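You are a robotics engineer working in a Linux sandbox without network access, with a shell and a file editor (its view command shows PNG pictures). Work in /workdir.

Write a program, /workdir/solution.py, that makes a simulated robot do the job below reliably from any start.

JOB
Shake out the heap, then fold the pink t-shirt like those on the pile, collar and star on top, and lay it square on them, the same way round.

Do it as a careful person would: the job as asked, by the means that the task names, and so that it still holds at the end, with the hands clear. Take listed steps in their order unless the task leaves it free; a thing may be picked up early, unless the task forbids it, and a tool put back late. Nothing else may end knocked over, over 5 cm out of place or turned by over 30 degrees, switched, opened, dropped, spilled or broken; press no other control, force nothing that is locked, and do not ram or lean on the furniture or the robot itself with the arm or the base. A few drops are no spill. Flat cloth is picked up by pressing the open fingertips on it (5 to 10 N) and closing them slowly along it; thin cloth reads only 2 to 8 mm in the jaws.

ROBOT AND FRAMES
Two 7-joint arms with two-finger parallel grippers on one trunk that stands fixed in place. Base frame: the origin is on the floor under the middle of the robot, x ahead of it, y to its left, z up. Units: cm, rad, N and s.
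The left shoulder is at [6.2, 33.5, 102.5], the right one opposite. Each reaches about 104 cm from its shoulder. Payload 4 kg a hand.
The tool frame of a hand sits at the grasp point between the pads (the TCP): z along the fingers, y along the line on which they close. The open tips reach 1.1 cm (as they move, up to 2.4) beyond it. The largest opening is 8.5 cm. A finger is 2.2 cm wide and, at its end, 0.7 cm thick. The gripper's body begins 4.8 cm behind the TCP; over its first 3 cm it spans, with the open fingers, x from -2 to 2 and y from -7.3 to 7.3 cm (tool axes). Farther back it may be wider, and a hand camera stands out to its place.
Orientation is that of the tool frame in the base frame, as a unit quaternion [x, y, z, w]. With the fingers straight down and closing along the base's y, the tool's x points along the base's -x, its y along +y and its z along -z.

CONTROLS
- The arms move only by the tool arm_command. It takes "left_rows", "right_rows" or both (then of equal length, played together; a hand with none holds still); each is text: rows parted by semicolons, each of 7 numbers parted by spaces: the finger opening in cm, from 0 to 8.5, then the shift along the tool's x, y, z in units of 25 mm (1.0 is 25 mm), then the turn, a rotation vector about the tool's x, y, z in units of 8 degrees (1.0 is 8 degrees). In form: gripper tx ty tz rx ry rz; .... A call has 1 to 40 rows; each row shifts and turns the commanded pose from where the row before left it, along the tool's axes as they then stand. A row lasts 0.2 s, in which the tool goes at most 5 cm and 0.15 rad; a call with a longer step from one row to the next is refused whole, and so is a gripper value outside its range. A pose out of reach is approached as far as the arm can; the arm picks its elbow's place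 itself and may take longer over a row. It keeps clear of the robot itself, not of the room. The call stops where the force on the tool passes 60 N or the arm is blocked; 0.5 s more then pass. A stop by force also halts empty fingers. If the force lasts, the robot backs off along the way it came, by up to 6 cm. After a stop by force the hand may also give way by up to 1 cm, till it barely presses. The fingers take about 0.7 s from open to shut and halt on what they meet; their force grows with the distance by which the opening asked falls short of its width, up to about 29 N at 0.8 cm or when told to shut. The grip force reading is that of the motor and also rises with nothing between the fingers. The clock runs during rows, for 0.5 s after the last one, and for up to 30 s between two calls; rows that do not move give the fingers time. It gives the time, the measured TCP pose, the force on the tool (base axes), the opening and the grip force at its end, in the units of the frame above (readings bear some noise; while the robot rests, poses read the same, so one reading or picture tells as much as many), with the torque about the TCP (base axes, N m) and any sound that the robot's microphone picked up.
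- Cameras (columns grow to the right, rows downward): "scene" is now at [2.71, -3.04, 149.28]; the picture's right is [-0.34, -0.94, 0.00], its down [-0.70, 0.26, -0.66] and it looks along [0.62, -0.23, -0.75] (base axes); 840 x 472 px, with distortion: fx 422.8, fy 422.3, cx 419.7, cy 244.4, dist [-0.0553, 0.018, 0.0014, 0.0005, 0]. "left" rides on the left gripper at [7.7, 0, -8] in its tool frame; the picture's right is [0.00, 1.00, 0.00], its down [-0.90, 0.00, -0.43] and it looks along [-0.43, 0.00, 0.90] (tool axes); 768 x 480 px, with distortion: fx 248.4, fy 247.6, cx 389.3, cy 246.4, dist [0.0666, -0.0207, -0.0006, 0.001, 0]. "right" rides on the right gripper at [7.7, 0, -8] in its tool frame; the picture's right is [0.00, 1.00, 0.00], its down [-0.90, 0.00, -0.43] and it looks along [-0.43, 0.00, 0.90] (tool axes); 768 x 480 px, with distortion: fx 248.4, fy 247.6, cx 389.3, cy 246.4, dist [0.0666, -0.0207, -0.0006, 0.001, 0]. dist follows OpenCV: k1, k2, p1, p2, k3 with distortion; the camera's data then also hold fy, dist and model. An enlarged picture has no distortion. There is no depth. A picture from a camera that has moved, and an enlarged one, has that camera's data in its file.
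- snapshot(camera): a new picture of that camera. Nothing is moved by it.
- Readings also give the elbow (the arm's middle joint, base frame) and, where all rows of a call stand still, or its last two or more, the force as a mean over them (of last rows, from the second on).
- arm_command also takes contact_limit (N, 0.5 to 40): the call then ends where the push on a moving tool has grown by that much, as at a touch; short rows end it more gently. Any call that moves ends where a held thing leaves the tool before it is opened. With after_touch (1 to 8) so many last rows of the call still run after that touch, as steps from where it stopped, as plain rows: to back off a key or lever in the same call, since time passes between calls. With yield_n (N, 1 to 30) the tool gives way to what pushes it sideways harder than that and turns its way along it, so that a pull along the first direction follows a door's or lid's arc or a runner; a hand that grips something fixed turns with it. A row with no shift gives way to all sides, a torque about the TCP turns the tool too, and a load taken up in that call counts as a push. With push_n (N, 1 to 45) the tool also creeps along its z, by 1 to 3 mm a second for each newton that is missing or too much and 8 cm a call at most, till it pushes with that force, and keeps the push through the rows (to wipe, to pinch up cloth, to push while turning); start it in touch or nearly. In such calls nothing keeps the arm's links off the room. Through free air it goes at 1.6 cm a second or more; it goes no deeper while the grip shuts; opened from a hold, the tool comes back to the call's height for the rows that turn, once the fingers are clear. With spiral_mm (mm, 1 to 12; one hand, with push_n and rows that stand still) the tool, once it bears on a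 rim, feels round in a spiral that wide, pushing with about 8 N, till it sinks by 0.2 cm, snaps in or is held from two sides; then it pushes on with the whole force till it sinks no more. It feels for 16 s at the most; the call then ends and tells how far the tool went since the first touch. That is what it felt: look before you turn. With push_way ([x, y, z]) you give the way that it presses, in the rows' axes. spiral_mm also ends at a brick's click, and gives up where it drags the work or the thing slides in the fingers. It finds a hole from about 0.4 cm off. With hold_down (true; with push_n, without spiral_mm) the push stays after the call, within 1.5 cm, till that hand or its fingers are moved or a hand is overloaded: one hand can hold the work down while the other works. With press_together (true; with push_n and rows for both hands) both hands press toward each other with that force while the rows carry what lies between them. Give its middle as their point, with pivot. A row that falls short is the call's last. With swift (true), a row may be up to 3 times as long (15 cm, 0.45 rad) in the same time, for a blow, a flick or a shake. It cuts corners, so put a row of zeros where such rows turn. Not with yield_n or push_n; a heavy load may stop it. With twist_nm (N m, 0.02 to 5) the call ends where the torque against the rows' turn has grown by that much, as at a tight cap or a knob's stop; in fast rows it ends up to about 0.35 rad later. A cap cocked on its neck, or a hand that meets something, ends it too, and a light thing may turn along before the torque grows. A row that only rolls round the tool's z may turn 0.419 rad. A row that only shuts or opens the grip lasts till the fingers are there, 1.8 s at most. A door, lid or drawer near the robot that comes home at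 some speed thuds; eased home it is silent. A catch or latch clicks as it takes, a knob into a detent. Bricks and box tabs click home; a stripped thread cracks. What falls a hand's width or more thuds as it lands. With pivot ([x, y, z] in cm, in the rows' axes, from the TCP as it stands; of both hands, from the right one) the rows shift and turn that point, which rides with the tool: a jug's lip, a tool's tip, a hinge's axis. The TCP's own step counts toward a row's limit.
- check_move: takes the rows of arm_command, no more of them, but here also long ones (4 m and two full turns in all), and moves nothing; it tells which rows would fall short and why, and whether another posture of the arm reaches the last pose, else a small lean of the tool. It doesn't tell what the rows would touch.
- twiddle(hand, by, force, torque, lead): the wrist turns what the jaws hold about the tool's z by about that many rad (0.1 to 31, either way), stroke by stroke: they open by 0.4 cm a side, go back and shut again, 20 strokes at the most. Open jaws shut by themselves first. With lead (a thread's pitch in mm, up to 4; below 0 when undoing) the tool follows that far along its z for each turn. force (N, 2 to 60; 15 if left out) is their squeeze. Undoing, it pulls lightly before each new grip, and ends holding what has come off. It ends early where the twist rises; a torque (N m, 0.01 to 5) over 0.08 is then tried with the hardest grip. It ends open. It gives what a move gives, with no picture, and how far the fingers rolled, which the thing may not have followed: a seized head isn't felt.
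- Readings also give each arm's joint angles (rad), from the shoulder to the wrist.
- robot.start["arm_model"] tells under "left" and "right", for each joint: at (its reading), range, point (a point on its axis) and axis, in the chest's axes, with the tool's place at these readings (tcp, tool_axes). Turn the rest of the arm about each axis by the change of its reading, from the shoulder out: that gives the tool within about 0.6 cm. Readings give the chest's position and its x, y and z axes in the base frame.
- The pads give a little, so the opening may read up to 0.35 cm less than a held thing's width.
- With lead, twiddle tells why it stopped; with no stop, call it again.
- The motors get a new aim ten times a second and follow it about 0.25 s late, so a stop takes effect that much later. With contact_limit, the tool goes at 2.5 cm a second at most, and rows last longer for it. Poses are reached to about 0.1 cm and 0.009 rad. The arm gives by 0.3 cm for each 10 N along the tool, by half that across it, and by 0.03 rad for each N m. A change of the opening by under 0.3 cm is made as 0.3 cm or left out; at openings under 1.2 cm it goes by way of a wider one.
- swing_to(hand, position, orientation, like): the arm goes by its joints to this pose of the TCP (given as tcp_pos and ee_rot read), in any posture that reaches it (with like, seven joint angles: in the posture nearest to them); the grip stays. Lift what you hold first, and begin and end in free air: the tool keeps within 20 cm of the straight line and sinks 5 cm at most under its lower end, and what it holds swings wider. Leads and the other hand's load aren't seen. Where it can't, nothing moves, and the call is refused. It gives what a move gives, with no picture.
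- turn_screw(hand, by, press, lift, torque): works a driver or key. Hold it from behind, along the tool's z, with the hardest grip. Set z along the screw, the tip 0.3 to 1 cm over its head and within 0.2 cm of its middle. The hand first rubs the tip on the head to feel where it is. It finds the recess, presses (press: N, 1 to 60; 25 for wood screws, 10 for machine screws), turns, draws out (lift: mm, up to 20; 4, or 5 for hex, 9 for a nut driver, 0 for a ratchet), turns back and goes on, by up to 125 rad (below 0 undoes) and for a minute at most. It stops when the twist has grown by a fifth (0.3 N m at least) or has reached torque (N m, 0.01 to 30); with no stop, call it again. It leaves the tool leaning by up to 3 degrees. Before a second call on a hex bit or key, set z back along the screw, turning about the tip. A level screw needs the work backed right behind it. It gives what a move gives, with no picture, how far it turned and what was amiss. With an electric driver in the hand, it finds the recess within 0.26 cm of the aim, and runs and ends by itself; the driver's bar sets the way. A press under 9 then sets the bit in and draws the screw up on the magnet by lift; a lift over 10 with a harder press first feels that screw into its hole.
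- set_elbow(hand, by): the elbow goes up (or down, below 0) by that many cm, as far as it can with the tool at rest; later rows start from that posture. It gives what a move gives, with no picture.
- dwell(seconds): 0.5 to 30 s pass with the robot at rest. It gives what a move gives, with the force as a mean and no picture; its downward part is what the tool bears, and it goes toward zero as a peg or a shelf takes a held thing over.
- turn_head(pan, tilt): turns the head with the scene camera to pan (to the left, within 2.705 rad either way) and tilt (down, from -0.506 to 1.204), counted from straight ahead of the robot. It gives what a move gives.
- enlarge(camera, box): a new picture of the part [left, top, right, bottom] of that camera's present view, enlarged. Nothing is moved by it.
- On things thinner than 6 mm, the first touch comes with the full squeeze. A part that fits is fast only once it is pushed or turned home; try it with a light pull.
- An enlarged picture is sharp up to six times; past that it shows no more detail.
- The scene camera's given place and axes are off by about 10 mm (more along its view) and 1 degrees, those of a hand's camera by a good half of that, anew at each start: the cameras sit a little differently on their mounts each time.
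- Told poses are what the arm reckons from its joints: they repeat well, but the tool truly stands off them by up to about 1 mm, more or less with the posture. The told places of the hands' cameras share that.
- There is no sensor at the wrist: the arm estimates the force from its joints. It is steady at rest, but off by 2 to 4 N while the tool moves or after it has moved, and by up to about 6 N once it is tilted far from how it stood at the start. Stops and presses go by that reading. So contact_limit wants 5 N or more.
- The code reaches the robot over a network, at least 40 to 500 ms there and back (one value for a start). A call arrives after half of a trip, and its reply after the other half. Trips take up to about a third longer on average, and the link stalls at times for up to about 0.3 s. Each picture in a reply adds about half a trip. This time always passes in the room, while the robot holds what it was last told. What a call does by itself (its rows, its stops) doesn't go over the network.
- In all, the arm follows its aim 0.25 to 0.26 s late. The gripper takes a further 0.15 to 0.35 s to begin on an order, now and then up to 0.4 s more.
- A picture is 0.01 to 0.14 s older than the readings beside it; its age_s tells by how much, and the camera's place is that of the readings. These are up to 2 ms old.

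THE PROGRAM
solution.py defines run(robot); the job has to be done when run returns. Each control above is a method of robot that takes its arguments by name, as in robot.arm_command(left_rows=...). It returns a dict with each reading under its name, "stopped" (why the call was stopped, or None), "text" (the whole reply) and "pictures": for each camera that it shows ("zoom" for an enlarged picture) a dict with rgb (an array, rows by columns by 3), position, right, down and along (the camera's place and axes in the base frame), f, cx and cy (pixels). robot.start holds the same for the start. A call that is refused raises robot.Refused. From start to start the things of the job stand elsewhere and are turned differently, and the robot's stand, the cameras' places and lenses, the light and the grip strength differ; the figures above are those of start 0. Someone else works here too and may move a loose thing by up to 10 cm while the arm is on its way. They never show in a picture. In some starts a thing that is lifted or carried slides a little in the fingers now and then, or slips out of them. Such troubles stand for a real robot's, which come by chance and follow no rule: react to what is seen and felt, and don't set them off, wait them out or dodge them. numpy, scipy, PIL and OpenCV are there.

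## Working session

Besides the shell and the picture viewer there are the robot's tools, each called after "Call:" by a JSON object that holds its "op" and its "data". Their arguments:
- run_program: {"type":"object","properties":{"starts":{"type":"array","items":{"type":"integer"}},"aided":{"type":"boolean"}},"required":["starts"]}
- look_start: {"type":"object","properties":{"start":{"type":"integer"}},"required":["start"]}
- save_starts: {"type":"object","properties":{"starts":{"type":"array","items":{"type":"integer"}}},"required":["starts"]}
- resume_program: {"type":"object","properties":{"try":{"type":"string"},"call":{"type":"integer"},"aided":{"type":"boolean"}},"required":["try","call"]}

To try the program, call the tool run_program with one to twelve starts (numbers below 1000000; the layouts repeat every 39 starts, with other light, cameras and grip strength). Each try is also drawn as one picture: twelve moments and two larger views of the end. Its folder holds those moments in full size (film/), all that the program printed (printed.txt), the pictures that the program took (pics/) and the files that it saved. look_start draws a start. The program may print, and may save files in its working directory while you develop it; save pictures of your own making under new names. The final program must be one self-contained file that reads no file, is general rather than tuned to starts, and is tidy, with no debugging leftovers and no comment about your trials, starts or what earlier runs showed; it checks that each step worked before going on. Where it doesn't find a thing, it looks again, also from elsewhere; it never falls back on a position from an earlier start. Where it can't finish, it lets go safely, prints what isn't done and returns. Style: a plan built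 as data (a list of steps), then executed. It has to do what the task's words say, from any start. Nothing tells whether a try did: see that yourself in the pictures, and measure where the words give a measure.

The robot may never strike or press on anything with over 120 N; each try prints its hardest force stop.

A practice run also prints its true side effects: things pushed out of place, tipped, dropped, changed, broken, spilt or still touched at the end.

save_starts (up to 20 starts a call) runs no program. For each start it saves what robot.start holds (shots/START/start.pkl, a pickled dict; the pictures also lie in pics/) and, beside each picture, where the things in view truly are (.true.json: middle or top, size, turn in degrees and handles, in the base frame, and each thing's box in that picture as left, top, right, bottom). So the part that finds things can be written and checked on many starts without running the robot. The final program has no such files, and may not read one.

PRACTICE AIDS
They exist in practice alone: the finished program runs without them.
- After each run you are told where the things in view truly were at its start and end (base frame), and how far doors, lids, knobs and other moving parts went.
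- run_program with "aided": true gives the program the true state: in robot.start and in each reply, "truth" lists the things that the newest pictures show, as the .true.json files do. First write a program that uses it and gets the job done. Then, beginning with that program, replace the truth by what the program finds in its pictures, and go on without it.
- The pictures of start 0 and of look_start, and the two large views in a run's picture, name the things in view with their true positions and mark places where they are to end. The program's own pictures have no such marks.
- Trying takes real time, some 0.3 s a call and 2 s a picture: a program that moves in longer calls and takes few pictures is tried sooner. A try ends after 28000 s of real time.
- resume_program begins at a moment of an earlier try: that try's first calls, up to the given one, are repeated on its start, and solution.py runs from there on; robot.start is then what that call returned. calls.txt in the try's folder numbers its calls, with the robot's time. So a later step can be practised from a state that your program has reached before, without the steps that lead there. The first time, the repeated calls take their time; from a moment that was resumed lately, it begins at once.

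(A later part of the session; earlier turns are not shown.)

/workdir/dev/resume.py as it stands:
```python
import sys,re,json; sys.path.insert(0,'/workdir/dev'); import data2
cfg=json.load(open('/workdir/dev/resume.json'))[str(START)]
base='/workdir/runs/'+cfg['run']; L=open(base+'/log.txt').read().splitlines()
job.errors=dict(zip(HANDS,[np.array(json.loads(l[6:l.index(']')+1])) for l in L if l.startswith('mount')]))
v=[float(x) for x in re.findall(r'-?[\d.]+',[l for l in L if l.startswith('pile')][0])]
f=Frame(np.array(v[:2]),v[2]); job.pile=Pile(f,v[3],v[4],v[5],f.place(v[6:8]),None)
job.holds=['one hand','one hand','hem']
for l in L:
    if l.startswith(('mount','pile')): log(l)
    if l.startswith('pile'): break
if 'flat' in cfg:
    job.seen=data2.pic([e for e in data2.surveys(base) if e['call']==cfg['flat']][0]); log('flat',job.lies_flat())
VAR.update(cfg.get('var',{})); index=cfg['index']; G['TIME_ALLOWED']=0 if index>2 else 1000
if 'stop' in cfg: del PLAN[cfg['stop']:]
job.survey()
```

```bash
cd /workdir && cat src/c_job.py
```

```text
# ---------------------------------------------------------------- the job

# The jaws start round xy + slide with that gap and meet at xy, with their lowest corner at z.
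Pinch = namedtuple("Pinch", "xy rot gap slide z")
HOVER = TABLE + 10
HANG_X = 64.0
HEM_X = BACK - 1.3
EDGE_BITE, HEM_BITE, FOLD_BITE = 2.3, 3.2, 3.8
TIME_ALLOWED = 1000.0
TIME_ALLOWED = 240.0  #D
VAR = dict(centred=START % 2, peek=True, path=((0.02, 3, 15, 14, 0), (0.12, 7, 50, 25, 0), (0.3, 12.5, 80, 45, 0), (0.5, 15.5, 100, 55, 0), (0.7, 14, 125, 60, 0),
    (0.88, 10.5, 138, 58, 0.7 * (START % 4 // 2)), (0.98, 7, 145, 55, 1.8 * (START % 4 // 2)), (1, 4.5, 146, 52, 0.8 * (START % 4 // 2)), (1, 2.6, 146, 50, 0)))
EASY_POSTURE = {"left": [0.3, 0.45, 0.0, 1.2, 0.0, 1.5, 0.5], "right": [0.0, 0.4, 0.0, 1.25, 0.0, 1.5, 0.7]}
FOLD_GRIP, FOLD_ROUND = 6.0, 0.8
HIGHEST_COST = 9.0


def centred_pinch(xy, heading, lean, z=TABLE):
    """Both fingers press on the cloth and gather it."""
    lowest_edge = 1.1 * np.cos(np.radians(lean)) * np.clip(lean / 10, -1, 1)
    return Pinch(xy + lowest_edge * way(heading), facing(heading, lean), 4.0, np.zeros(2), z)


def edge_pinch(edge, outward, rot, bite, z=TABLE):
    """One finger holds the cloth down while the other comes in from beyond its edge."""
    gap = bite + 1.4
    return Pinch(edge - bite * outward, rot, gap, gap / 2 * outward, z)


def opened(pinch, height=0.0):
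    return tips_at(pinch.xy + pinch.slide, pinch.z + height, pinch.rot, pinch.gap)


def arc(count):
    """For a turn of half a circle: the share of the way gone, the share of the height, and the angle."""
    return [((1 - np.cos(angle)) / 2, np.sin(angle), angle) for angle in np.linspace(0, np.pi, count + 1)[1:]]


class Job:
    def __init__(self, robot):
        self.arms = Arms(robot)
        self.errors = {}  # hand -> how its camera sits off its told place
        self.pile = None
        self.seen = None  # the newest picture of the table from above
        self.shirt = None  # the shirt's outline in it
        self.frame = None  # from the collar to the hem of the spread shirt
        self.laid = None  # the angle from collar to hem at which it was last laid down, if known
        self.let_go_at = []
        self.misses = 0  # pinches in a row that caught nothing
        self.holds = []  # how the shirt was held up so far
        self.stacked = False
        self.chance = np.random.default_rng(0)

    def attempt(self, action):
        """Carries the action out; after a mishap, lets go of the shirt and looks at it anew."""
        for _ in range(4):
            try:
                return action(self)
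            except (Trouble, self.arms.robot.Refused) as trouble:
                print("Setback:", trouble)
                log("TROUBLE", trouble); self.peek()  #D
                action = Job.let_go

    # ------------------------------------------------------------ places

    @property
    def pile_edge(self):
        return pile_corners(self.pile)[:, 1].min() - 0.5

    @property
    def middle(self):
        """The y at which the spread shirt has room on both sides."""
        return np.clip((EXTRACTOR[1][1] + self.pile_edge) / 2, EXTRACTOR[1][1] + 24, EXTRACTOR[1][1] + 26.5)

    @property
    def lane(self):
        """The line on which the shirt is spread; it slants where a sleeve would come too close to the pile."""
        angle = np.clip(1.5 * (self.middle + 23.5 - self.pile_edge), 0, 8)
        return Frame(np.array([HEM_X - angle / 4, self.middle]) - HEM_X * way(angle), angle)

    @property
    def fold(self):
        """How far from the middle line the sides are folded."""
        return self.pile.width / 2 - 0.7

    def parked(self, hand):
        return tips_at((50, -5 + 40 * SIDE[hand]), TABLE + 33, facing(-20 * SIDE[hand], 20), 8.5)

    def rising(self):
        """Legs that take low hands straight up."""
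        low = {hand: pose for hand, pose in self.arms.told.items() if pose.pos[2] < HOVER + 3}
        return [Leg({hand: raised(pose, HOVER + 6 - pose.pos[2]) for hand, pose in low.items()}, FAST)] if low else []

    def going(self, goals, first=()):
        """The first legs, then legs that take the hands to the goals."""
        start = dict(self.arms.told)
        for leg in first:
            start.update(leg.poses)
        return [*first, *self.arms.route(start, goals)]

    # ------------------------------------------------------------ looking

    def picture(self, hand="left"):
        return remounted(self.arms.look(hand), self.errors[hand])

    def view(self, pose, first=()):
        self.arms.move(self.going({"left": pose, "right": self.parked("right")}, first) + [Leg({}, FAST)])
        return self.picture()

    def survey(self, first=()):
        """Plays the first legs, then looks for the shirt from above; if need be, from other places."""
        self.shirt = None
        for spot in ((58, -4), (56, -24), (54, 22)):
            self.seen = self.view(tips_at(spot, TABLE + 38, facing(-15, 25), 8.5), first)
            self.arms.look("scene")  #D
            if self.outline(0.5):
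                log("SURVEY", area(self.shirt.mask), self.shirt.points.min(0), self.shirt.points.max(0))  #D
                return
            first = ()

    def outline(self, height):
        """Takes the shirt's outline from the newest survey, with its edges that high over the table."""
        self.shirt = find_shirt(self.seen, self.pile, height)
        return self.shirt

    def look_round(self):
        """Sets the hands' cameras right, and finds the pile and the heap."""
        self.arms.call("turn_head", pan=-0.1, tilt=0.72)
        pictures = {hand: [self.arms.look(hand)] for hand in HANDS}
        for hand in HANDS[::-1]:
            self.arms.swing(hand, tips_at((52, -9 + 29 * SIDE[hand]), TABLE + 31, facing(-45 * SIDE[hand], 0), 8.5), EASY_POSTURE[hand])
        tour = (((56, 18, 0, 15), (56, -14, 0, 15)), ((56, 34, 15, 15), (58, 2, 40, 25)), ((58, -2, -15, 25), (52, -36, 20, 20)))
        for stops in (None, *tour):
            if stops:
                self.arms.move([Leg({hand: tips_at((x, y), TABLE + 31, facing(heading, lean), 8.5)
                                     for hand, (x, y, heading, lean) in zip(HANDS, stops)}, FAST), Leg({}, FAST)])
            for hand in HANDS:
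                pictures[hand].append(self.arms.look(hand))
        self.errors = {hand: mount_error(pictures[hand]) for hand in HANDS}
        first, second = (remounted(picture, self.errors["left"]) for picture in pictures["left"][2:4])
        self.pile = find_pile(second, pile_top(first, second))
        self.survey()

    def measure_pile(self, first=()):
        """Plays the first legs, then measures the pile as it now is; None if no star shows on it."""
        beside, above = (self.view(tips_at(self.pile.frame.origin - (3, aside), self.pile.top + 27, facing(0, 15), 8.5), legs)
                         for aside, legs in ((14, first), (0, ())))
        try:
            return find_pile(above, pile_top(beside, above))
        except Trouble:
            return None

    def peek(self):  #D
        self.arms.call("enlarge", camera="scene", box=[130, 170, 570, 440])  #D

    def tips(self, hand):
        pose = self.arms.told[hand]
        return pose.pos + pose.rot.apply([0, 0, 2.4])

    def hang(self):
        length, star = hanging(self.arms.look("scene"), [self.tips(hand) for hand in self.arms.holding()])
        log("HANG", length, star)  #D
        return length, star

    # ------------------------------------------------------------ pinching and letting go

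    def pinch_choices(self, hand, xy, heading):
        """Pinches at xy that the arm can make, each with its cost; the best face along the heading."""
        outward, corners = bearing(xy - shoulder(hand)[:2]), pile_corners(self.pile)
        boxes = (EXTRACTOR, MIRROR, SUNDRIES, (np.r_[corners.min(0), TABLE], np.r_[corners.max(0), self.pile.top]))
        choices = []
        for turn in range(-135, 136, 15):
            for lean in (10, 0, -10, -20, -30, 20, 30, 35, 40, 45, 50, 55, 60):
                pinch = centred_pinch(xy, outward + turn, lean)
                pose = opened(pinch)
                if in_reach(hand, pose) and in_reach(hand, opened(pinch, HOVER - TABLE)) and not across_chest(hand, pose):
                    body = balls(hand, pose)
                    room = gap_to_boxes(body, boxes)
                    if room > 0.4 and abs(outward + turn) < 115:
                        askew = abs(outward + turn - heading)
                        choices.append(((askew / 55) ** 2 + (max(abs(lean) - 15, 0) / 25) ** 2 + abs(turn) / 200 + 2 * max(1.5 - room, 0), pinch, body))
                    if lean >= 20:
                        break
        return choices

    def pair_pinches(self, points):
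        """Shares two places out between the hands, with the arms clear of each other and the cloth not to be twisted."""
        near, far = sorted(points, key=lambda point: point[0])
        crosswise = abs(far[1] - near[1]) > 0.5 * (far[0] - near[0])
        left_is_far = far[1] > near[1] if crosswise else far[1] + near[1] > -16
        left, right = (far, near) if left_is_far else (near, far)
        heading = wrap(bearing(left - right) - 90)
        lefts, rights = (sorted(self.pinch_choices(hand, xy, heading - 5 * SIDE[hand]), key=lambda choice: choice[0])[:30]
                         for hand, xy in zip(HANDS, (left, right)))
        pairs = [(a[0] + b[0] + max(8 - gap_between(a[2], b[2]), 0) ** 2 / 3, a[1], b[1]) for a in lefts for b in rights]
        cost, *pinches = min(pairs, key=lambda pair: pair[0], default=(np.inf, None, None))
        return cost, dict(zip(HANDS, pinches))

    def pinch(self, pinches):
        """Presses the open fingers on the cloth and closes them; the hand that is not needed waits aside."""
        log("PINCH", {h: (np.round(p.xy, 1).tolist(), np.round(p.rot.apply([0, 0, 1]), 2).tolist(), round(bearing(p.rot.apply([1, 0, 0])))) for h, p in pinches.items()})  #D
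        legs = self.going({hand: opened(pinches[hand], HOVER - TABLE) if hand in pinches else self.parked(hand) for hand in HANDS})
        legs += [Leg({hand: opened(pinch, height) for hand, pinch in pinches.items()}, FAST) for height in (3.5, 1.3, 0.4, -0.05)]
        widest = max(pinch.gap for pinch in pinches.values())
        gaps = np.r_[np.linspace(widest, 1.3, round(widest / 0.9)), 0, 0, 0]
        for index, (before, gap) in enumerate(zip(gaps, gaps[1:])):
            slid, rub = max(1 - before / widest, 0.05), 0.12 * (index in (0, 2))
            legs.append(Leg({hand: tips_at(pinch.xy + (1 - slid) * pinch.slide + rub * pinch.rot.apply([1, 0, 0])[:2], pinch.z - 0.05, pinch.rot, gap)
                             for hand, pinch in pinches.items()}, FAST))
        self.arms.move(legs)
        if max(self.arms.reading[hand + "_finger_gap"] for hand in pinches) > 1.0:
            self.arms.call("dwell", seconds=0.5)
        if any(p.z < TABLE for p in pinches.values()): [self.arms.look(hand) for hand in pinches]  #D
        self.misses += 1
        self.check_hold(pinches)
        self.misses = 0

    def check_hold(self, hands):
        if set(hands) - set(self.arms.holding()):
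            raise Trouble("a hand has no cloth in it")

    def releasing(self, poses, sweeps=None, gap=3.5):
        """Legs that open the hands where they are, stroke the cloth by the sweeps, and rise."""
        self.let_go_at = [(pose.pos + pose.rot.apply([0, 0, 2.4]))[:2] for pose in poses.values()]
        spread = {hand: raised(pose, gap / 2 * abs(pose.rot.apply([0, 1, 0])[2]) + 0.15)._replace(gap=gap) for hand, pose in poses.items()}
        legs = [Leg({}, FAST), Leg(spread, FAST), Leg({}, FAST), Leg({}, FAST), Leg({}, FAST)]
        if sweeps:
            spread = {hand: pose._replace(pos=pose.pos + np.r_[sweeps[hand], 0.3]) for hand, pose in spread.items()}
            legs.append(Leg(spread, 1.5))
        low = {hand: pose for hand, pose in spread.items() if pose.pos[2] < HOVER + 15}
        return legs + [Leg({hand: raised(pose, height) for hand, pose in low.items()}, FAST) for height in (2.5, 11)]

    def lay(self, legs, sweeps=None):
        """Plays the legs, lets go at their end and looks at the shirt."""
        ends = {}
        for leg in legs:
            ends.update(leg.poses)
        self.survey(legs + self.releasing(ends, sweeps))

    def let_go(self):
        """Lays down whatever the hands hold, opens them and looks at the shirt."""
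        if not self.pile:
            return
        holding = self.arms.holding()
        low = all(self.tips(hand)[2] < TABLE + 8 and self.tips(hand)[0] > FRONT for hand in holding)
        if len(holding) == 1 and not low:
            return self.shake_and_trail(holding[0])
        if holding and not low:
            return self.lay_backwards(max(distance(*(self.tips(hand) for hand in HANDS)), 14), 30)
        shut = {hand: pose for hand, pose in self.arms.told.items() if pose.gap < 2}
        self.survey(self.releasing(shut) if shut else self.rising())

    # ------------------------------------------------------------ shaking out and spreading

    def shake_and_trail(self, hand):
        """Shakes the shirt from one hand, and trails it out along the table."""
        other, start = OTHER[hand], self.pile_edge - 9

        def at(y, height, lean=35):
            return Leg({hand: carrying(hand, (62, y), TABLE + height, -25 * SIDE[hand], lean)}, FAST)

        aside = tips_at((46, -5 + 46 * SIDE[other]), TABLE + 33, facing(-20 * SIDE[other], 20), 8.5)
        free = {other: raised(self.arms.told[other], max(HOVER + 2 - self.arms.told[other].pos[2], 0))._replace(gap=4.0)}
        lift = max(TABLE + 14 - self.tips(hand)[2], 0)
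        legs = [Leg({hand: raised(self.arms.told[hand], lift / 4)}, FAST), Leg({hand: raised(self.arms.told[hand], lift), **free}, FAST)]
        legs.append(Leg({**at(-8, 50).poses, other: aside}, FAST))
        self.arms.move(legs + [at(-8, height) for height in (38, 50, 38, 50)] + [Leg({}, FAST)] * 2)
        self.check_hold([hand])
        self.holds.append("one hand")
        self.laid = None
        length = np.clip(self.hang()[0], 24, 48)
        end = max(start - length, -40 if hand == "right" else -28)
        stops = ((start, length + 1, 35), (start - 1, length - 3, 35), ((start + end) / 2, length / 2 - 3, 15), (end + 3, 3, 5), (end, 0.6, 5))
        self.lay([at(*stop)._replace(pace=8.0) for stop in stops])

    def shake_out(self):
        """Lifts the heap by its top and shakes it; then again by the corner that hung lowest."""
        if not self.shirt:
            return self.fetch()
        if self.holds:
            return self.shake_by_corner()
        heap = self.outline(4.0)
        self.pinch({"right": centred_pinch(heap.near(heap.points.mean(0) + self.chance.uniform(-1, 1, 2)), 20, 0, TABLE + 2.8)})
        self.shake_and_trail("right")

    def shaken_out(self):
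        return len(self.holds) >= 2
< truncated lines 288-464 >
..., self.spread_by_hem, [pinches]))
            if pinches := self.shoulder_pinches():
                choices.append((2 * self.star_ahead(pinches) - 1.5 * self.repeats("shoulders") - 0.1, self.spread_by_shoulders, [pinches]))
            if max(choice[0] for choice in choices) < -1.2 and self.repeats("corners") < 4 and (pinches := self.corner_pinches()):
                choices.append((-1.2, self.spread_by_corners, [pinches]))
        _, action, arguments = max(choices, key=lambda choice: choice[0])
        log({"spread_by_hem": "HEM", "spread_by_shoulders": "TOP", "spread_by_corners": "PAIR"}.get(action.__name__, "SINGLE"), self.face_down(), [(c[0], c[1].__name__[10:]) for c in choices[1:]])  #D
        action(*arguments)

    def lies_flat(self):
        """Whether the shirt lies open, smooth and face down, with the hem at the back; notes its frame."""
        if not self.outline(0.5) or self.shirt.star or area(self.shirt.mask) < 900:
            return False
        misfit, frame = self.shirt.match(HEM)
        neck_misfit, neck = self.shirt.fit(NECK, frame)
        hem = frame.place((LENGTH, 0))
        self.frame = Frame(neck.origin, bearing(hem - neck.origin))
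        off = self.lane.measure(hem) - (HEM_X, 0)
        downs, acrosses = self.frame.measure(self.shirt.points).T
        narrowest = min(sum(self.half_widths((22, 30, 37, 41), side) for side in (1, -1)))
        log("FLAT?", misfit, "neck", neck_misfit, "off", off, self.frame.angle - self.lane.angle, "long", distance(hem, neck.origin), "top", downs.min(), "sleeves", acrosses.min(), acrosses.max(), "narrowest", narrowest)  #D
        return (misfit < 1.1 and neck_misfit < 1.2 and distance(hem, neck.origin) > LENGTH - 2.6 and downs.min() > -2
                and narrowest > 2 * HALF_WIDTH - 1.8 and min(acrosses.max(), -acrosses.min()) > HALF_WIDTH + 2.2
                and abs(off[0]) < 3 and -1.8 < off[1] < 3.5 and abs(self.frame.angle - self.lane.angle) < 8)

    # ------------------------------------------------------------ folding

    def side_edge(self, down, side):
        """The place on the shirt's left (1) or right (-1) edge at that distance from the collar."""
        inner, outward = self.frame.place((down, 0)), side * self.frame.across
        return inner + self.shirt.edge(inner, outward) * outward

    def half_widths(self, downs, side):
        return np.array([side * self.frame.measure(self.side_edge(down, side))[1] for down in downs])

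    def far_end(self, across=0.0):
        """How far from the collar the cloth ends."""
        return np.median([15 + self.shirt.edge(self.frame.place((15, across + step)), self.frame.along) for step in (-2, 0, 2)])

    def turned_in(self, hands):
        """Whether the shirt is in its place with the hem's corners turned in, and the whole side of these hands."""
        if not self.outline(1.0) or self.shirt.star:
            return False
        end = self.far_end()
        collar = [10 - self.shirt.edge(self.frame.place((10, across)), -self.frame.along) for across in (-4, 4)]
        right = end > LENGTH - 4 and max(np.abs(collar)) < 3.2
        for hand in HANDS:
            downs = np.linspace(6, end - 3, 12)
            excess = self.half_widths(downs, SIDE[hand]) - self.fold
            log("EDGES", hand, np.round(excess, 1), end, np.round(collar, 1))  #D
            right &= -3.5 < excess[-1] < 1.6
            if hand in hands:
                right &= excess.max() < 2.0 and excess[downs < 23].min() > -1.5
            else:
                right &= excess[downs < 20].max() > 6
        return right

    def side_pinch(self, hand, edge, heading, bite=EDGE_BITE, tilt=2.0, inset=2.2):
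        """A pinch of the edge on the hand's own side, leaning no more than reach demands. After a miss, both fingers start on the cloth."""
        outward = SIDE[hand] * way(heading + 90)
        if self.misses:
            edge, tilt = edge - inset * outward, 0
        for lean in range(0, 65, 2):
            pinch = edge_pinch(edge, outward, facing(heading, lean, -SIDE[hand] * tilt), bite, TABLE - 0.15)
            if in_reach(hand, opened(pinch)):
                break
        return pinch

    def held_at(self, hand, pinch, across, height, tilt, short):
        """The pose that holds the pinched cloth at that distance from the middle line and so much nearer to the collar."""
        place = self.frame.place((self.frame.measure(pinch.xy)[0] - short, SIDE[hand] * across))
        fingers = pinch.rot.apply([0, 0, 1]) - SIDE[hand] * np.tan(np.radians(tilt)) * np.r_[self.frame.across, 0]
        return reaching(hand, place, TABLE + height, fingers, pinch.rot.apply([1, 0, 0]))

    def turning_in(self, hand, pinch, fold, height, tilt, short):
        """Legs that carry a pinched edge over the fold line, and how far from the middle line they end."""
        radius = SIDE[hand] * self.frame.measure(pinch.xy)[1] - fold
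        return [Leg({hand: self.held_at(hand, pinch, fold + radius * (1 - 2 * share), height * share + (0.55 * radius + 0.5) * rise,
                                        tilt * share, short * share)}, 4.5) for share, rise, _ in arc(6)], fold - radius

    def fold_corners(self):
        """Turns the two corners of the hem in, one after the other."""
        self.outline(0.5)
        self.laid = None
        pinches = {hand: self.side_pinch(hand, self.side_edge(self.far_end(12 * SIDE[hand]) - 2.0, SIDE[hand]), heading)
                   for hand, heading in zip(HANDS, (-9, 1))}
        self.pinch(pinches)
        legs = []
        for hand, height in (("right", 0.9), ("left", 1.2)):
            legs += self.turning_in(hand, pinches[hand], self.fold - 1.5, height, 14, 1.2)[0]
            legs += self.releasing(legs[-1].poses, {hand: -1.5 * SIDE[hand] * self.frame.across})
            legs.append(Leg({hand: opened(pinches[hand], 15)}, FAST))
        self.survey(legs)

    def flap_edge(self, hand):
        """How far from the middle line the side that the hand is turning in is folded."""
        pink, _ = colours(from_above(self.picture(hand), TABLE + 1.1))
        flaps = blobs(pink, 20)
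        if not flaps:
            raise Trouble("the fold is not in view")
        flap, starts = Outline(flaps[0]), self.frame.place(patch((11, 13, 15, 17), (3 * SIDE[hand],)))
        log("EDGE", np.array([round(3 + flap.edge(self.frame.place((d, 3 * SIDE[hand])), SIDE[hand] * self.frame.across), 1) for d in range(7, 24, 2)]))  #D
        return 3 + np.median([flap.edge(start, SIDE[hand] * self.frame.across) for start in starts])

    def fold_side(self, hand, height):
        """Folds a side of the shirt over its back by the sleeve, till the fold is seen to lie right."""
        downs, acrosses = self.frame.measure(self.outline(0.5).points).T
        out = np.where(downs < 24, SIDE[hand] * acrosses, 0)
        edge = self.side_edge(downs[out > out.max() - 3].mean(), SIDE[hand])
        edge[1] = min(edge[1], self.pile_edge - 2)
        pinch = self.side_pinch(hand, edge, self.frame.angle)
        self.pinch({hand: pinch})
        legs, across = self.turning_in(hand, pinch, self.fold - 0.3, height + 1.8, 0, 1.0)
        self.arms.move(legs)
        for _ in range(3):
            self.check_hold([hand])
            excess = self.flap_edge(hand) - self.fold
            log("FLAP", hand, across, excess)  #D
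            if excess < 0.4:
                break
            across -= 1.7 * min(excess, 2.5)
            self.arms.move([Leg({hand: self.held_at(hand, pinch, across, height + 1.8, 0, 1.0)}, GENTLE)])
        self.lay([Leg({hand: self.held_at(hand, pinch, across, height, 0, 1.0)}, GENTLE)])

    def fold_hem(self):
        """Lays the hem half of the strip on the collar half."""
        self.outline(1.0)
        frame, grip = self.frame, min(self.far_end(5 * side) for side in (1, -1)) - 2.4
        edges = {hand: self.side_edge(grip, SIDE[hand]) for hand in HANDS}
        bite = np.clip((distance(*edges.values()) - 10.5) / 2, 2.0, HEM_BITE)
        pinches = {hand: self.side_pinch(hand, edges[hand], frame.angle - 20 * SIDE[hand], bite, 3.0, 0) for hand in HANDS}
        if self.misses or VAR["centred"]:
            pinches = {hand: Pinch(pinch.xy, pinch.rot, 2 * bite - 1.4, np.zeros(2), pinch.z) for hand, pinch in pinches.items()}
        self.pinch(pinches)
        short = np.clip(2 * self.pile.length + FOLD_ROUND - self.far_end(), 0.5, 5)
        run, half = grip - short - 2.4, distance(pinches["left"].xy, pinches["right"].xy) / 2 + 0.7

        def at(share, height, pitch, tilt, slack):
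            ahead = np.r_[np.cos(np.radians(pitch)) * frame.along, np.sin(np.radians(pitch))]
            return Leg({hand: reaching(hand, frame.place((grip - share * run, SIDE[hand] * (half - slack))), TABLE + height,
                                       slanted(frame.angle, 28 - (28 + 18 * (hand == "left")) * share, -SIDE[hand] * tilt), ahead) for hand in HANDS}, 4.5)

        legs = [Leg({hand: raised(self.arms.told[hand], 1) for hand in HANDS}, FAST)] + [at(*stop) for stop in VAR["path"]]
        for part in (legs[:5], legs[5:7], legs[7:8], legs[8:]) if VAR["peek"] else (): self.arms.move(part); self.peek(); self.arms.look("right"); legs = legs[-1:]  #D
        self.lay(legs, {hand: 1.0 * SIDE[hand] * frame.across for hand in HANDS})

    def bundled(self):
        """Whether the shirt is folded to about the size of those on the pile."""
        if not self.outline(2.5) or self.shirt.star:
            return False
        frame, length, width = self.shirt.box()
        log("BUNDLE", self.frame.measure(frame.origin), frame.angle - self.frame.angle, length - self.pile.length, width - self.pile.width, area(self.shirt.mask) / (length * width), self.far_end())  #D
        return (abs(length - self.pile.length) < 2.3 and -2.3 < width - self.pile.width < 3 and abs(frame.angle - self.frame.angle) < 8
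                and abs(area(self.shirt.mask) / (length * width) - 0.97) < 0.08)

    def stack(self):
        """Lifts the shirt by its fold and lays it on the pile collar first, which turns the star up."""
        self.outline(2.5)
        frame = self.frame
        middle = frame.measure(self.shirt.box()[0].origin)[1]
        ends = [self.far_end(middle + side * FOLD_GRIP) for side in (1, -1)]
        drop = np.mean(ends) - FOLD_BITE
        self.pile = pile = self.measure_pile() or self.pile
        by_extractor = frame.place((drop, middle))[1] < EXTRACTOR[1][1] + 21.5
        splay = dict(zip(HANDS, (32, 12) if by_extractor else (22, 33)))

        def grip(hand, axes, pitch):
            inward = np.r_[-SIDE[hand] * axes.across, 0]
            down = np.r_[np.sin(np.radians(pitch)) * axes.along, -np.cos(np.radians(pitch))]
            return aimed(down + np.tan(np.radians(splay[hand])) * inward, -inward)

        def at(axes, along, across, height, pace=4.5):
            """Fingers that pitch forward for reach throw the hanging cloth ahead, so they stay back by as much."""
            throw = np.interp(height - pile.top, (2, 10), (0, 2.5))
            for pitch in range(0, 86, 2):
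                poses = {hand: tips_at(axes.place((along - throw * np.sin(np.radians(share * pitch)), across + SIDE[hand] * FOLD_GRIP)),
                                       height, grip(hand, axes, share * pitch)) for hand, share in zip(HANDS, (0.6, 1))}
                if all(in_reach(hand, pose) for hand, pose in poses.items()):
                    break
            return Leg(poses, pace)

        self.pinch({hand: edge_pinch(frame.place((end, middle + SIDE[hand] * FOLD_GRIP)), frame.along, grip(hand, frame, 0), end - drop, TABLE + 0.2)
                    for hand, end in zip(HANDS, ends)})
        last = (FOLD_BITE - drop) / 2
        first = min(last + drop - 0.5, MIRROR[0][0] - 5 - pile.frame.origin[0])
        high = pile.top + drop + 3
        self.arms.move([at(frame, drop, middle, TABLE + 3), at(frame, drop - 3, middle, TABLE + 12), at(frame, drop - 7, middle, high),
                        at(pile.frame, first - 3, 0, high, BRISK), at(pile.frame, first + 0.5, 0, high - 1), Leg({}, FAST), Leg({}, FAST)])
        self.check_hold(HANDS)
        self.peek(); self.arms.look("right")  #D
        legs = [at(pile.frame, first + (last - first) * share, 0, pile.top + 1.2 + (drop - 1.7) * height, GENTLE)
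                for share, height in ((0, 1), (0.2, 0.82), (0.4, 0.63), (0.6, 0.45), (0.8, 0.27), (0.94, 0.12), (1, 0))]
        after = self.measure_pile(legs + self.releasing(legs[-1].poses, {hand: -3.0 * pile.frame.along for hand in HANDS}, 4.0))
        self.peek()  #D
        self.stacked = after is not None and stacked_neatly(pile, after)
        log("STACKED", self.stacked); self.stacked = True  #D
        if not self.stacked:
            raise Trouble("the shirt does not lie neatly on the pile")

    def clear_hands(self):
        self.arms.move(self.going({hand: self.parked(hand) for hand in HANDS}, self.rising()))

    def hands_clear(self):
        return all(distance(self.arms.measured(hand, 0).pos, self.parked(hand).pos) < 3 for hand in HANDS)


# What a step is called, what it does, and the test that shows it done. A step is repeated till its test is passed.
Step = namedtuple("Step", "name action done")
SPREADING = Step("spread it face down", Job.spread, Job.lies_flat)
FOLDING = [
    Step("turn the hem's corners in", Job.fold_corners, lambda job: job.turned_in([])),
    Step("fold the right side in", lambda job: job.fold_side("right", 1.4), lambda job: job.turned_in(["right"])),
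    Step("fold the left side in", lambda job: job.fold_side("left", 2.2), lambda job: job.turned_in(HANDS)),
    Step("fold the hem to the collar", Job.fold_hem, Job.bundled),
    Step("lay it on the pile", Job.stack, lambda job: job.stacked),
]
PLAN = [
    Step("find the pile and the heap", Job.look_round, lambda job: job.seen is not None),
    Step("shake out the heap", Job.shake_out, Job.shaken_out),
    SPREADING,
    *FOLDING,
    Step("take the hands away", Job.clear_hands, Job.hands_clear),
]


def run(robot):
    job = Job(robot)
    index, tries = 0, 0
    if robot.start["time_s"] > 1: scope = dict(globals(), job=job, G=globals()); exec(open("/workdir/dev/resume.py").read(), scope); index = scope["index"]  #D
    while index < len(PLAN):
        step = PLAN[index]
        if step.done(job):
            index, tries = index + 1, 0
        elif step in FOLDING and tries and (tries >= 3 or not PLAN[index - 1].done(job)):
            log("TROUBLE back to spreading from", step.name); job.peek()  #D
            index, tries = PLAN.index(SPREADING), 0
        elif tries >= (25 if step is SPREADING else 6) or step is SPREADING and job.arms.reading["time_s"] > TIME_ALLOWED:
            job.attempt(Job.clear_hands)
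            print("Not done:", "; ".join(step.name for step in PLAN[index:]))
            return
        else:
            log("STEP", step.name, job.arms.reading["time_s"])  #D
            job.attempt(step.action)
            tries += 1
```

```bash
cd /workdir && cat src/b_see.py
```

```text
# ---------------------------------------------------------------- pictures

CELL = 0.25
GRID = np.stack(np.meshgrid(np.arange(40, 100, CELL), np.arange(-60, 60, CELL), indexing="ij"), -1)


def axes(picture):
    return np.array([picture["right"], picture["down"], picture["along"]], float).T


def remounted(picture, error):
    """The picture with its camera shifted by error[:3] and turned by error[3:] hundredths of a radian."""
    right, down, along = (axes(picture) @ Rotation.from_rotvec(error[3:] / 100).as_matrix()).T
    return dict(picture, position=picture["position"] + axes(picture) @ error[:3], right=right, down=down, along=along)


def pixels(picture, points):
    local = (points - np.asarray(picture["position"])) @ axes(picture)
    depth = np.maximum(local[..., 2], 1e-3)
    x, y = local[..., 0] / depth, local[..., 1] / depth
    r2 = np.minimum(x * x + y * y, 4)
    k1, k2, p1, p2 = picture["dist"][:4]
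    radial = 1 + k1 * r2 + k2 * r2 * r2
    column = picture["cx"] + picture["f"] * (x * radial + 2 * p1 * x * y + p2 * (r2 + 2 * x * x))
    row = picture["cy"] + picture["fy"] * (y * radial + p1 * (r2 + 2 * y * y) + 2 * p2 * x * y)
    return np.where((r2 > 3.6)[..., None], -1e4, np.stack([column, row], -1)).astype(np.float32)


def sample(picture, points):
    """The colours that the picture shows at a grid of points in space; black where it doesn't see them."""
    return cv2.remap(picture["rgb"], pixels(picture, points), None, cv2.INTER_LINEAR)


def from_above(picture, z):
    return sample(picture, np.dstack([GRID, np.full(GRID.shape[:2], z)]))


def colours(rgb):
    """Masks of the shirts' pink and of the stars' cream."""
    hue, saturation, value = cv2.split(cv2.cvtColor(cv2.GaussianBlur(rgb, (0, 0), 1).astype(np.float32) / 255, cv2.COLOR_RGB2HSV))
    hue = wrap(hue)
    return ((hue > -55) & (hue < 6) & (saturation > 0.22) & (value > 0.12),
            (hue > 22) & (hue < 80) & (saturation > 0.08) & (saturation < 0.5) & (value > 0.3))


def morphed(mask, operation, radius):
    size = 2 * round(radius / CELL) + 1
    return cv2.morphologyEx(mask.astype(np.uint8), operation, cv2.getStructuringElement(cv2.MORPH_ELLIPSE, (size, size))) > 0


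def blobs(mask, least):
    """The mask's connected parts of at least that area, the largest first."""
    labels, _ = ndimage.label(mask)
    areas = np.bincount(labels.ravel())[1:] * CELL ** 2
    return [labels == index + 1 for index in np.argsort(-areas) if areas[index] >= least]


def area(mask):
    return mask.sum() * CELL ** 2


def mount_error(pictures):
    """How a hand's camera sits off its told place, from the points that its pictures have in common."""
    found = []
    for picture in pictures:
        grey = cv2.resize(cv2.cvtColor(from_above(picture, TABLE), cv2.COLOR_RGB2GRAY), None, fx=2, fy=2, interpolation=cv2.INTER_CUBIC)
        keys, looks = cv2.SIFT_create(1500, contrastThreshold=0.015).detectAndCompute(grey, cv2.erode(np.uint8(grey > 0), np.ones((9, 9))))
        spots = GRID[0, 0] + (np.array([key.pt[::-1] for key in keys]).reshape(-1, 2) - 0.5) / 2 * CELL
        found.append(((np.c_[spots, np.full(len(spots), TABLE)] - picture["position"]) @ axes(picture), looks))
    matches = []
    for i, j in itertools.combinations(range(len(pictures)), 2):
        if min(len(found[i][0]), len(found[j][0])) > 1:
            pairs = cv2.BFMatcher().knnMatch(found[i][1], found[j][1], k=2)
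            pairs = [best for best, second in pairs if best.distance < 0.78 * second.distance]
            matches.append((i, j, found[i][0][[pair.queryIdx for pair in pairs]], found[j][0][[pair.trainIdx for pair in pairs]]))

    def misses(error):
        """By how much the two rays of each match miss each other."""
        cameras = [remounted(picture, error) for picture in pictures]
        normals = [(np.cross(a @ axes(cameras[i]).T, b @ axes(cameras[j]).T), cameras[j]["position"] - cameras[i]["position"])
                   for i, j, a, b in matches]
        return np.concatenate([[]] + [normal @ base / (np.linalg.norm(normal, axis=1) + 1e-6) for normal, base in normals])

    def residuals(error, scale):
        miss = misses(error)[near] / scale
        return np.r_[np.sign(miss) * np.sqrt(np.log1p(miss ** 2)), error[:3] / 0.5, error[3:]]

    error = np.zeros(6)
    near = abs(misses(error)) < 3
    for scale in (1.0, 0.4, 0.15):
        error = optimize.least_squares(residuals, error, args=(scale,)).x
    log("mount", error, near.sum(), (abs(misses(error)) < 0.25).sum())  #D
    if (abs(misses(error)) < 0.25).sum() < 40:
        raise Trouble("the camera's pictures have too little in common")
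    return error


def trace(corners, spacing):
    corners = np.array(corners, float)
    sides = [np.linspace(a, b, max(1, round(distance(a, b) / spacing)), endpoint=False) for a, b in zip(corners, corners[1:])]
    return np.concatenate(sides + [corners[-1:]])


def patch(downs, acrosses):
    return np.array(list(itertools.product(downs, acrosses)), float)


# Parts of a flat t-shirt, as (down from the collar, across): a stretch of its outline, points that
# lie within it, and the misfit up to which an outline counts as showing that part.
Pattern = namedtuple("Pattern", "line body limit")
LENGTH, HALF_WIDTH, COLLAR_TIPS = 44.5, 15.3, 1.0
NECKLINE = [(4.6, -13.6), (0.3, -5.2), (1.4, -2), (1.4, 2), (0.3, 5.2), (4.6, 13.6)]
HEM = Pattern(trace([(30, -HALF_WIDTH), (LENGTH, -HALF_WIDTH), (LENGTH, HALF_WIDTH), (30, HALF_WIDTH)], 1.5),
              patch((27, 32, 37, 42), (-12, -6, 0, 6, 12)), 0.55)
SLEEVE = Pattern(trace([(5.5, -15), *NECKLINE[1:], (11.5, 24.7), (19.8, 19), (18.6, 15.5), (26, 15.5)], 1.2),
                 np.vstack([patch((7, 11), (-10, -5, 0, 5, 10)), patch((15, 19), (0, 6, 12))]), 0.5)
NECK = Pattern(trace(NECKLINE, 0.7), patch((8, 12), (-6, 0, 6)), 0.4)
TOPS = (SLEEVE, Pattern(SLEEVE.line * (1, -1), SLEEVE.body * (1, -1), SLEEVE.limit),
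        Pattern(trace([(7.5, -18), *NECKLINE, (7.5, 18)], 1.0), patch((8, 12), (-12, -6, 0, 6, 12)), 0.36))


class Outline:
    """A piece of cloth as seen from above."""

    def __init__(self, pink, cream=False):
        self.mask = ndimage.binary_fill_holes(pink)
        self.star = area(self.mask & ~pink & cream) > 0.7
        self.points = GRID[self.mask]
        self.depths = CELL * np.where(self.mask, ndimage.distance_transform_edt(self.mask) - 0.5,
                                      0.5 - ndimage.distance_transform_edt(~self.mask))
        contour = max(cv2.findContours(self.mask.astype(np.uint8), cv2.RETR_EXTERNAL, cv2.CHAIN_APPROX_NONE)[0], key=len)
        self.rim = GRID[contour[:, 0, 1], contour[:, 0, 0]]

    def depth(self, points):
        """How far the points lie within the outline."""
        cells = np.moveaxis((np.asarray(points) - GRID[0, 0]) / CELL, -1, 0)
        return ndimage.map_coordinates(self.depths, cells, order=1, mode="nearest")

    def edge(self, point, direction):
        """How far it is from the point to the outline, going in that direction."""
        steps = np.arange(0, 60, 0.1)
        return steps[np.argmax(self.depth(point + steps[:, None] * direction) < 0)]

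    def misfits(self, pattern, trials):
        """The pattern's misfit, as a share of its limit, in each trial frame (x, y, angle in thirds)."""
        x, y, turn = np.atleast_2d(trials).T[..., None]
        cos, sin = np.cos(np.radians(3 * turn)), np.sin(np.radians(3 * turn))
        line, body = (self.depth(np.stack([x + cos * a - sin * b, y + sin * a + cos * b], -1)) for a, b in (pattern.line.T, pattern.body.T))
        return (np.minimum(abs(line), 3).mean(1) + np.clip(1 - body, 0, 3).mean(1)) / pattern.limit

    def fit(self, pattern, frame):
        """The least misfit of the pattern near that frame, and the frame that has it."""
        start = np.r_[frame.origin, frame.angle / 3]
        best = optimize.minimize(lambda trial: self.misfits(pattern, trial)[0], start, method="Nelder-Mead",
                                 options=dict(initial_simplex=start + np.eye(4, 3), xatol=0.05, fatol=0.004))
        return best.fun, Frame(best.x[:2], wrap(3 * best.x[2]))

    def match(self, pattern, about=None):
        """Like fit, but tries the pattern all round the outline: turned every way, or about as given."""
        angles = np.arange(0, 360, 6.0) if about is None else about + np.arange(-18, 19, 6.0)
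        anchors = np.array([Frame(0, angle).place(pattern.line[len(pattern.line) // 2]) for angle in angles])
        trials = np.concatenate([np.c_[point - anchors, angles / 3] for point in self.rim[::5]])
        starts = []
        for trial in trials[np.argsort(self.misfits(pattern, trials))[:40]]:
            if all(distance(trial, start) > 5 for start in starts):
                starts.append(trial)
        return min((self.fit(pattern, Frame(start[:2], 3 * start[2])) for start in starts[:3]), key=lambda fit: fit[0])

    def box(self):
        """The rectangle that its sides follow: a frame in the middle that runs away from the robot, length and width."""
        slope_x, slope_y = np.gradient(ndimage.gaussian_filter(self.mask.astype(float), 1 / CELL))
        slopes = slope_x + 1j * slope_y
        frame = Frame(self.points.mean(0), np.degrees(np.angle((slopes ** 4).sum())) / 4)
        half = np.percentile(abs(frame.measure(self.points)), 95, axis=0)
        shares = np.linspace(-0.7, 0.7, 9)
        far, near = (np.median([self.edge(frame.place((0, share * half[1])), sign * frame.along) for share in shares]) for sign in (1, -1))
        left, right = (np.median([self.edge(frame.place((share * half[0], 0)), sign * frame.across) for share in shares]) for sign in (1, -1))
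        return Frame(frame.place(((far - near) / 2, (left - right) / 2)), frame.angle), far + near, left + right

    def near(self, point, depth=1.3):
        """The place nearest to the point where the fingers can press the cloth on the table."""
        places = self.points[(self.depths[self.mask] >= depth) & (self.points[:, 0] > FRONT + 2)]
        if not len(places):
            raise Trouble("no part of the shirt lies on the table")
        return places[np.argmin(distance(places, point))]

    def corner(self, point, inward):
        """The place to pinch the corner that lies about at the point."""
        close = distance(self.rim, point) < distance(self.rim, point).min() + 4
        return self.near(self.rim[close][np.argmin(self.rim[close] @ inward)] + 2.0 * inward, 1.0)

    def straight(self, first, second):
        """Whether an edge of the cloth runs along the line between two pinching places."""
        return abs(self.depth(np.linspace(first, second, 15)) - 1.2).max() < 1.5

    def tips(self):
        """The outline's corners, the sharpest first, each as a place to pinch it and the way into the cloth."""
        cover = np.array([(distance(self.points, point) < 4.5).sum() for point in self.rim[::2]]) * CELL ** 2 / (np.pi * 4.5 ** 2)
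        corners = []
        for index in np.argsort(cover):
            point = self.rim[::2][index]
            if (cover[index] < 0.38 or len(corners) < 2) and all(distance(point, other) > 6 for other in corners):
                corners.append(point)
        inwards = [unit(self.points[distance(self.points, point) < 5].mean(0) - point) for point in corners]
        return [(self.near(point + 2.2 * inward, 0.8), inward) for point, inward in zip(corners, inwards)]


# The frame has its origin in the middle of the top shirt and runs towards the collar.
Pile = namedtuple("Pile", "frame length width top star rim")


def starred_blob(picture, z):
    """The squarest pink thing on the table with a star on it, and that star, as masks."""
    pink, _ = colours(from_above(picture, z))
    found = []
    for blob in blobs(pink & (GRID[..., 0] < MIRROR[0][0] + 2), 250):
        whole = ndimage.binary_fill_holes(blob)
        squareness = area(whole) / np.prod(cv2.minAreaRect(np.float32(GRID[whole]))[1])
        stars = blobs(whole & ~blob, 20)
        if stars and squareness > 0.76:
            found.append((squareness, whole, stars[0]))
    if not found:
        raise Trouble("the pile is not in view")
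    return max(found, key=lambda thing: thing[0])[1:]


def pile_top(first, second):
    """The height at which two pictures agree on the place of the pile's star."""
    heights = TABLE + 2, TABLE + 6
    low, high = (np.subtract(*(GRID[starred_blob(picture, z)[1]].mean(0) for picture in (first, second))) for z in heights)
    return heights[0] + (heights[1] - heights[0]) * (low @ (low - high)) / ((low - high) @ (low - high))


def find_pile(picture, top):
    """The pile, from a picture taken from above it."""
    whole, star = starred_blob(picture, top - 1)
    outline = Outline(whole)
    frame, length, width = outline.box()
    log("pile", frame.origin, frame.angle, length, width, top, "star", frame.measure(GRID[star].mean(0)), area(star))  #D
    return Pile(frame, length, width, top, GRID[star].mean(0), outline.rim)


def pile_corners(pile, margin=0.0):
    return pile.frame.place(patch((-1, 1), (-1, 1)) * (pile.length / 2 + margin, pile.width / 2 + margin))


def stacked_neatly(before, after):
    """Whether the pile has grown by a shirt that lies like the one below it, with nothing sticking out."""
    edges = abs(before.frame.measure(pile_corners(after)) - before.frame.measure(pile_corners(before))).max()
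    size = max(abs(after.length - before.length), abs(after.width - before.width))
    along, across = after.frame.measure(after.rim).T
    sticks_out = max(abs(across).max() - after.width / 2, -along.min() - after.length / 2, along.max() - after.length / 2 - COLLAR_TIPS)
    star = abs(before.frame.measure(after.star) - before.frame.measure(before.star))
    log("NEAT? rise", after.top - before.top, "edges", edges, "size", after.length - before.length, after.width - before.width, "sticks", sticks_out, "star", before.frame.measure(after.star) - before.frame.measure(before.star), "centre", before.frame.measure(after.frame.origin), "turn", after.frame.angle - before.frame.angle)  #D
    return 1.0 < after.top - before.top < 4.6 and edges < 2.3 and size < 2.3 and sticks_out < 1.4 and star[0] < 2.3 and star[1] < 1.8


def pile_shadow(pile, picture):
    """What the pile covers of the table in a picture, as a mask."""
    corners = pile_corners(pile, 1.0)
    eye = np.asarray(picture["position"])
    cast = eye[:2] + (corners - eye[:2]) * (eye[2] - TABLE) / (eye[2] - pile.top)
    cells = np.int32(np.rint((np.vstack([corners, cast]) - GRID[0, 0]) / CELL))[:, ::-1]
    return cv2.fillConvexPoly(np.zeros(GRID.shape[:2], np.uint8), cv2.convexHull(np.ascontiguousarray(cells)), 1) > 0


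def find_shirt(picture, pile, height=0.5):
    """The outline of the loose shirt, or None."""
    pink, cream = colours(from_above(picture, TABLE + height))
    x, y = GRID[..., 0], GRID[..., 1]
    pink &= ~pile_shadow(pile, picture) & (x < BACK + 2)
    pink &= ~((x > EXTRACTOR[0][0]) & (y < EXTRACTOR[1][1])) & ~((x > MIRROR[0][0]) & (y > MIRROR[0][1]))
    found = blobs(morphed(pink, cv2.MORPH_OPEN, 0.3), 100)
    return Outline(found[0], cream) if found else None


def hanging(picture, tips):
    """How far the cloth hangs below the finger tips (a list of points), and whether its star shows."""
    x, y, z = np.mean(tips, axis=0)
    half = np.ptp(np.array(tips)[:, 1]) / 2 + (3 if len(tips) == 2 else 12)
    ys, zs = np.meshgrid(np.arange(y - half, y + half, CELL), np.arange(z + 3, TABLE - 5, -CELL))
    pink, cream = colours(sample(picture, np.dstack([np.full_like(ys, x), ys, zs])))
    found = blobs(morphed(pink, cv2.MORPH_OPEN, 0.75), 60)
    if not found:
        return 0.0, False
    flanked = np.maximum.accumulate(found[0], axis=1) & np.maximum.accumulate(found[0][:, ::-1], axis=1)[:, ::-1]
    top = np.argmax(found[0][:, abs(ys[0] - y) < 8].mean(axis=1) > 0.5)
    star = flanked & cream & (abs(ys - y) < 8) & (zs < zs[top, 0]) & (zs > zs[found[0]].min() + 4)
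    return z - zs[found[0]].min(), bool(blobs(morphed(star, cv2.MORPH_OPEN, 0.75), 8))
```

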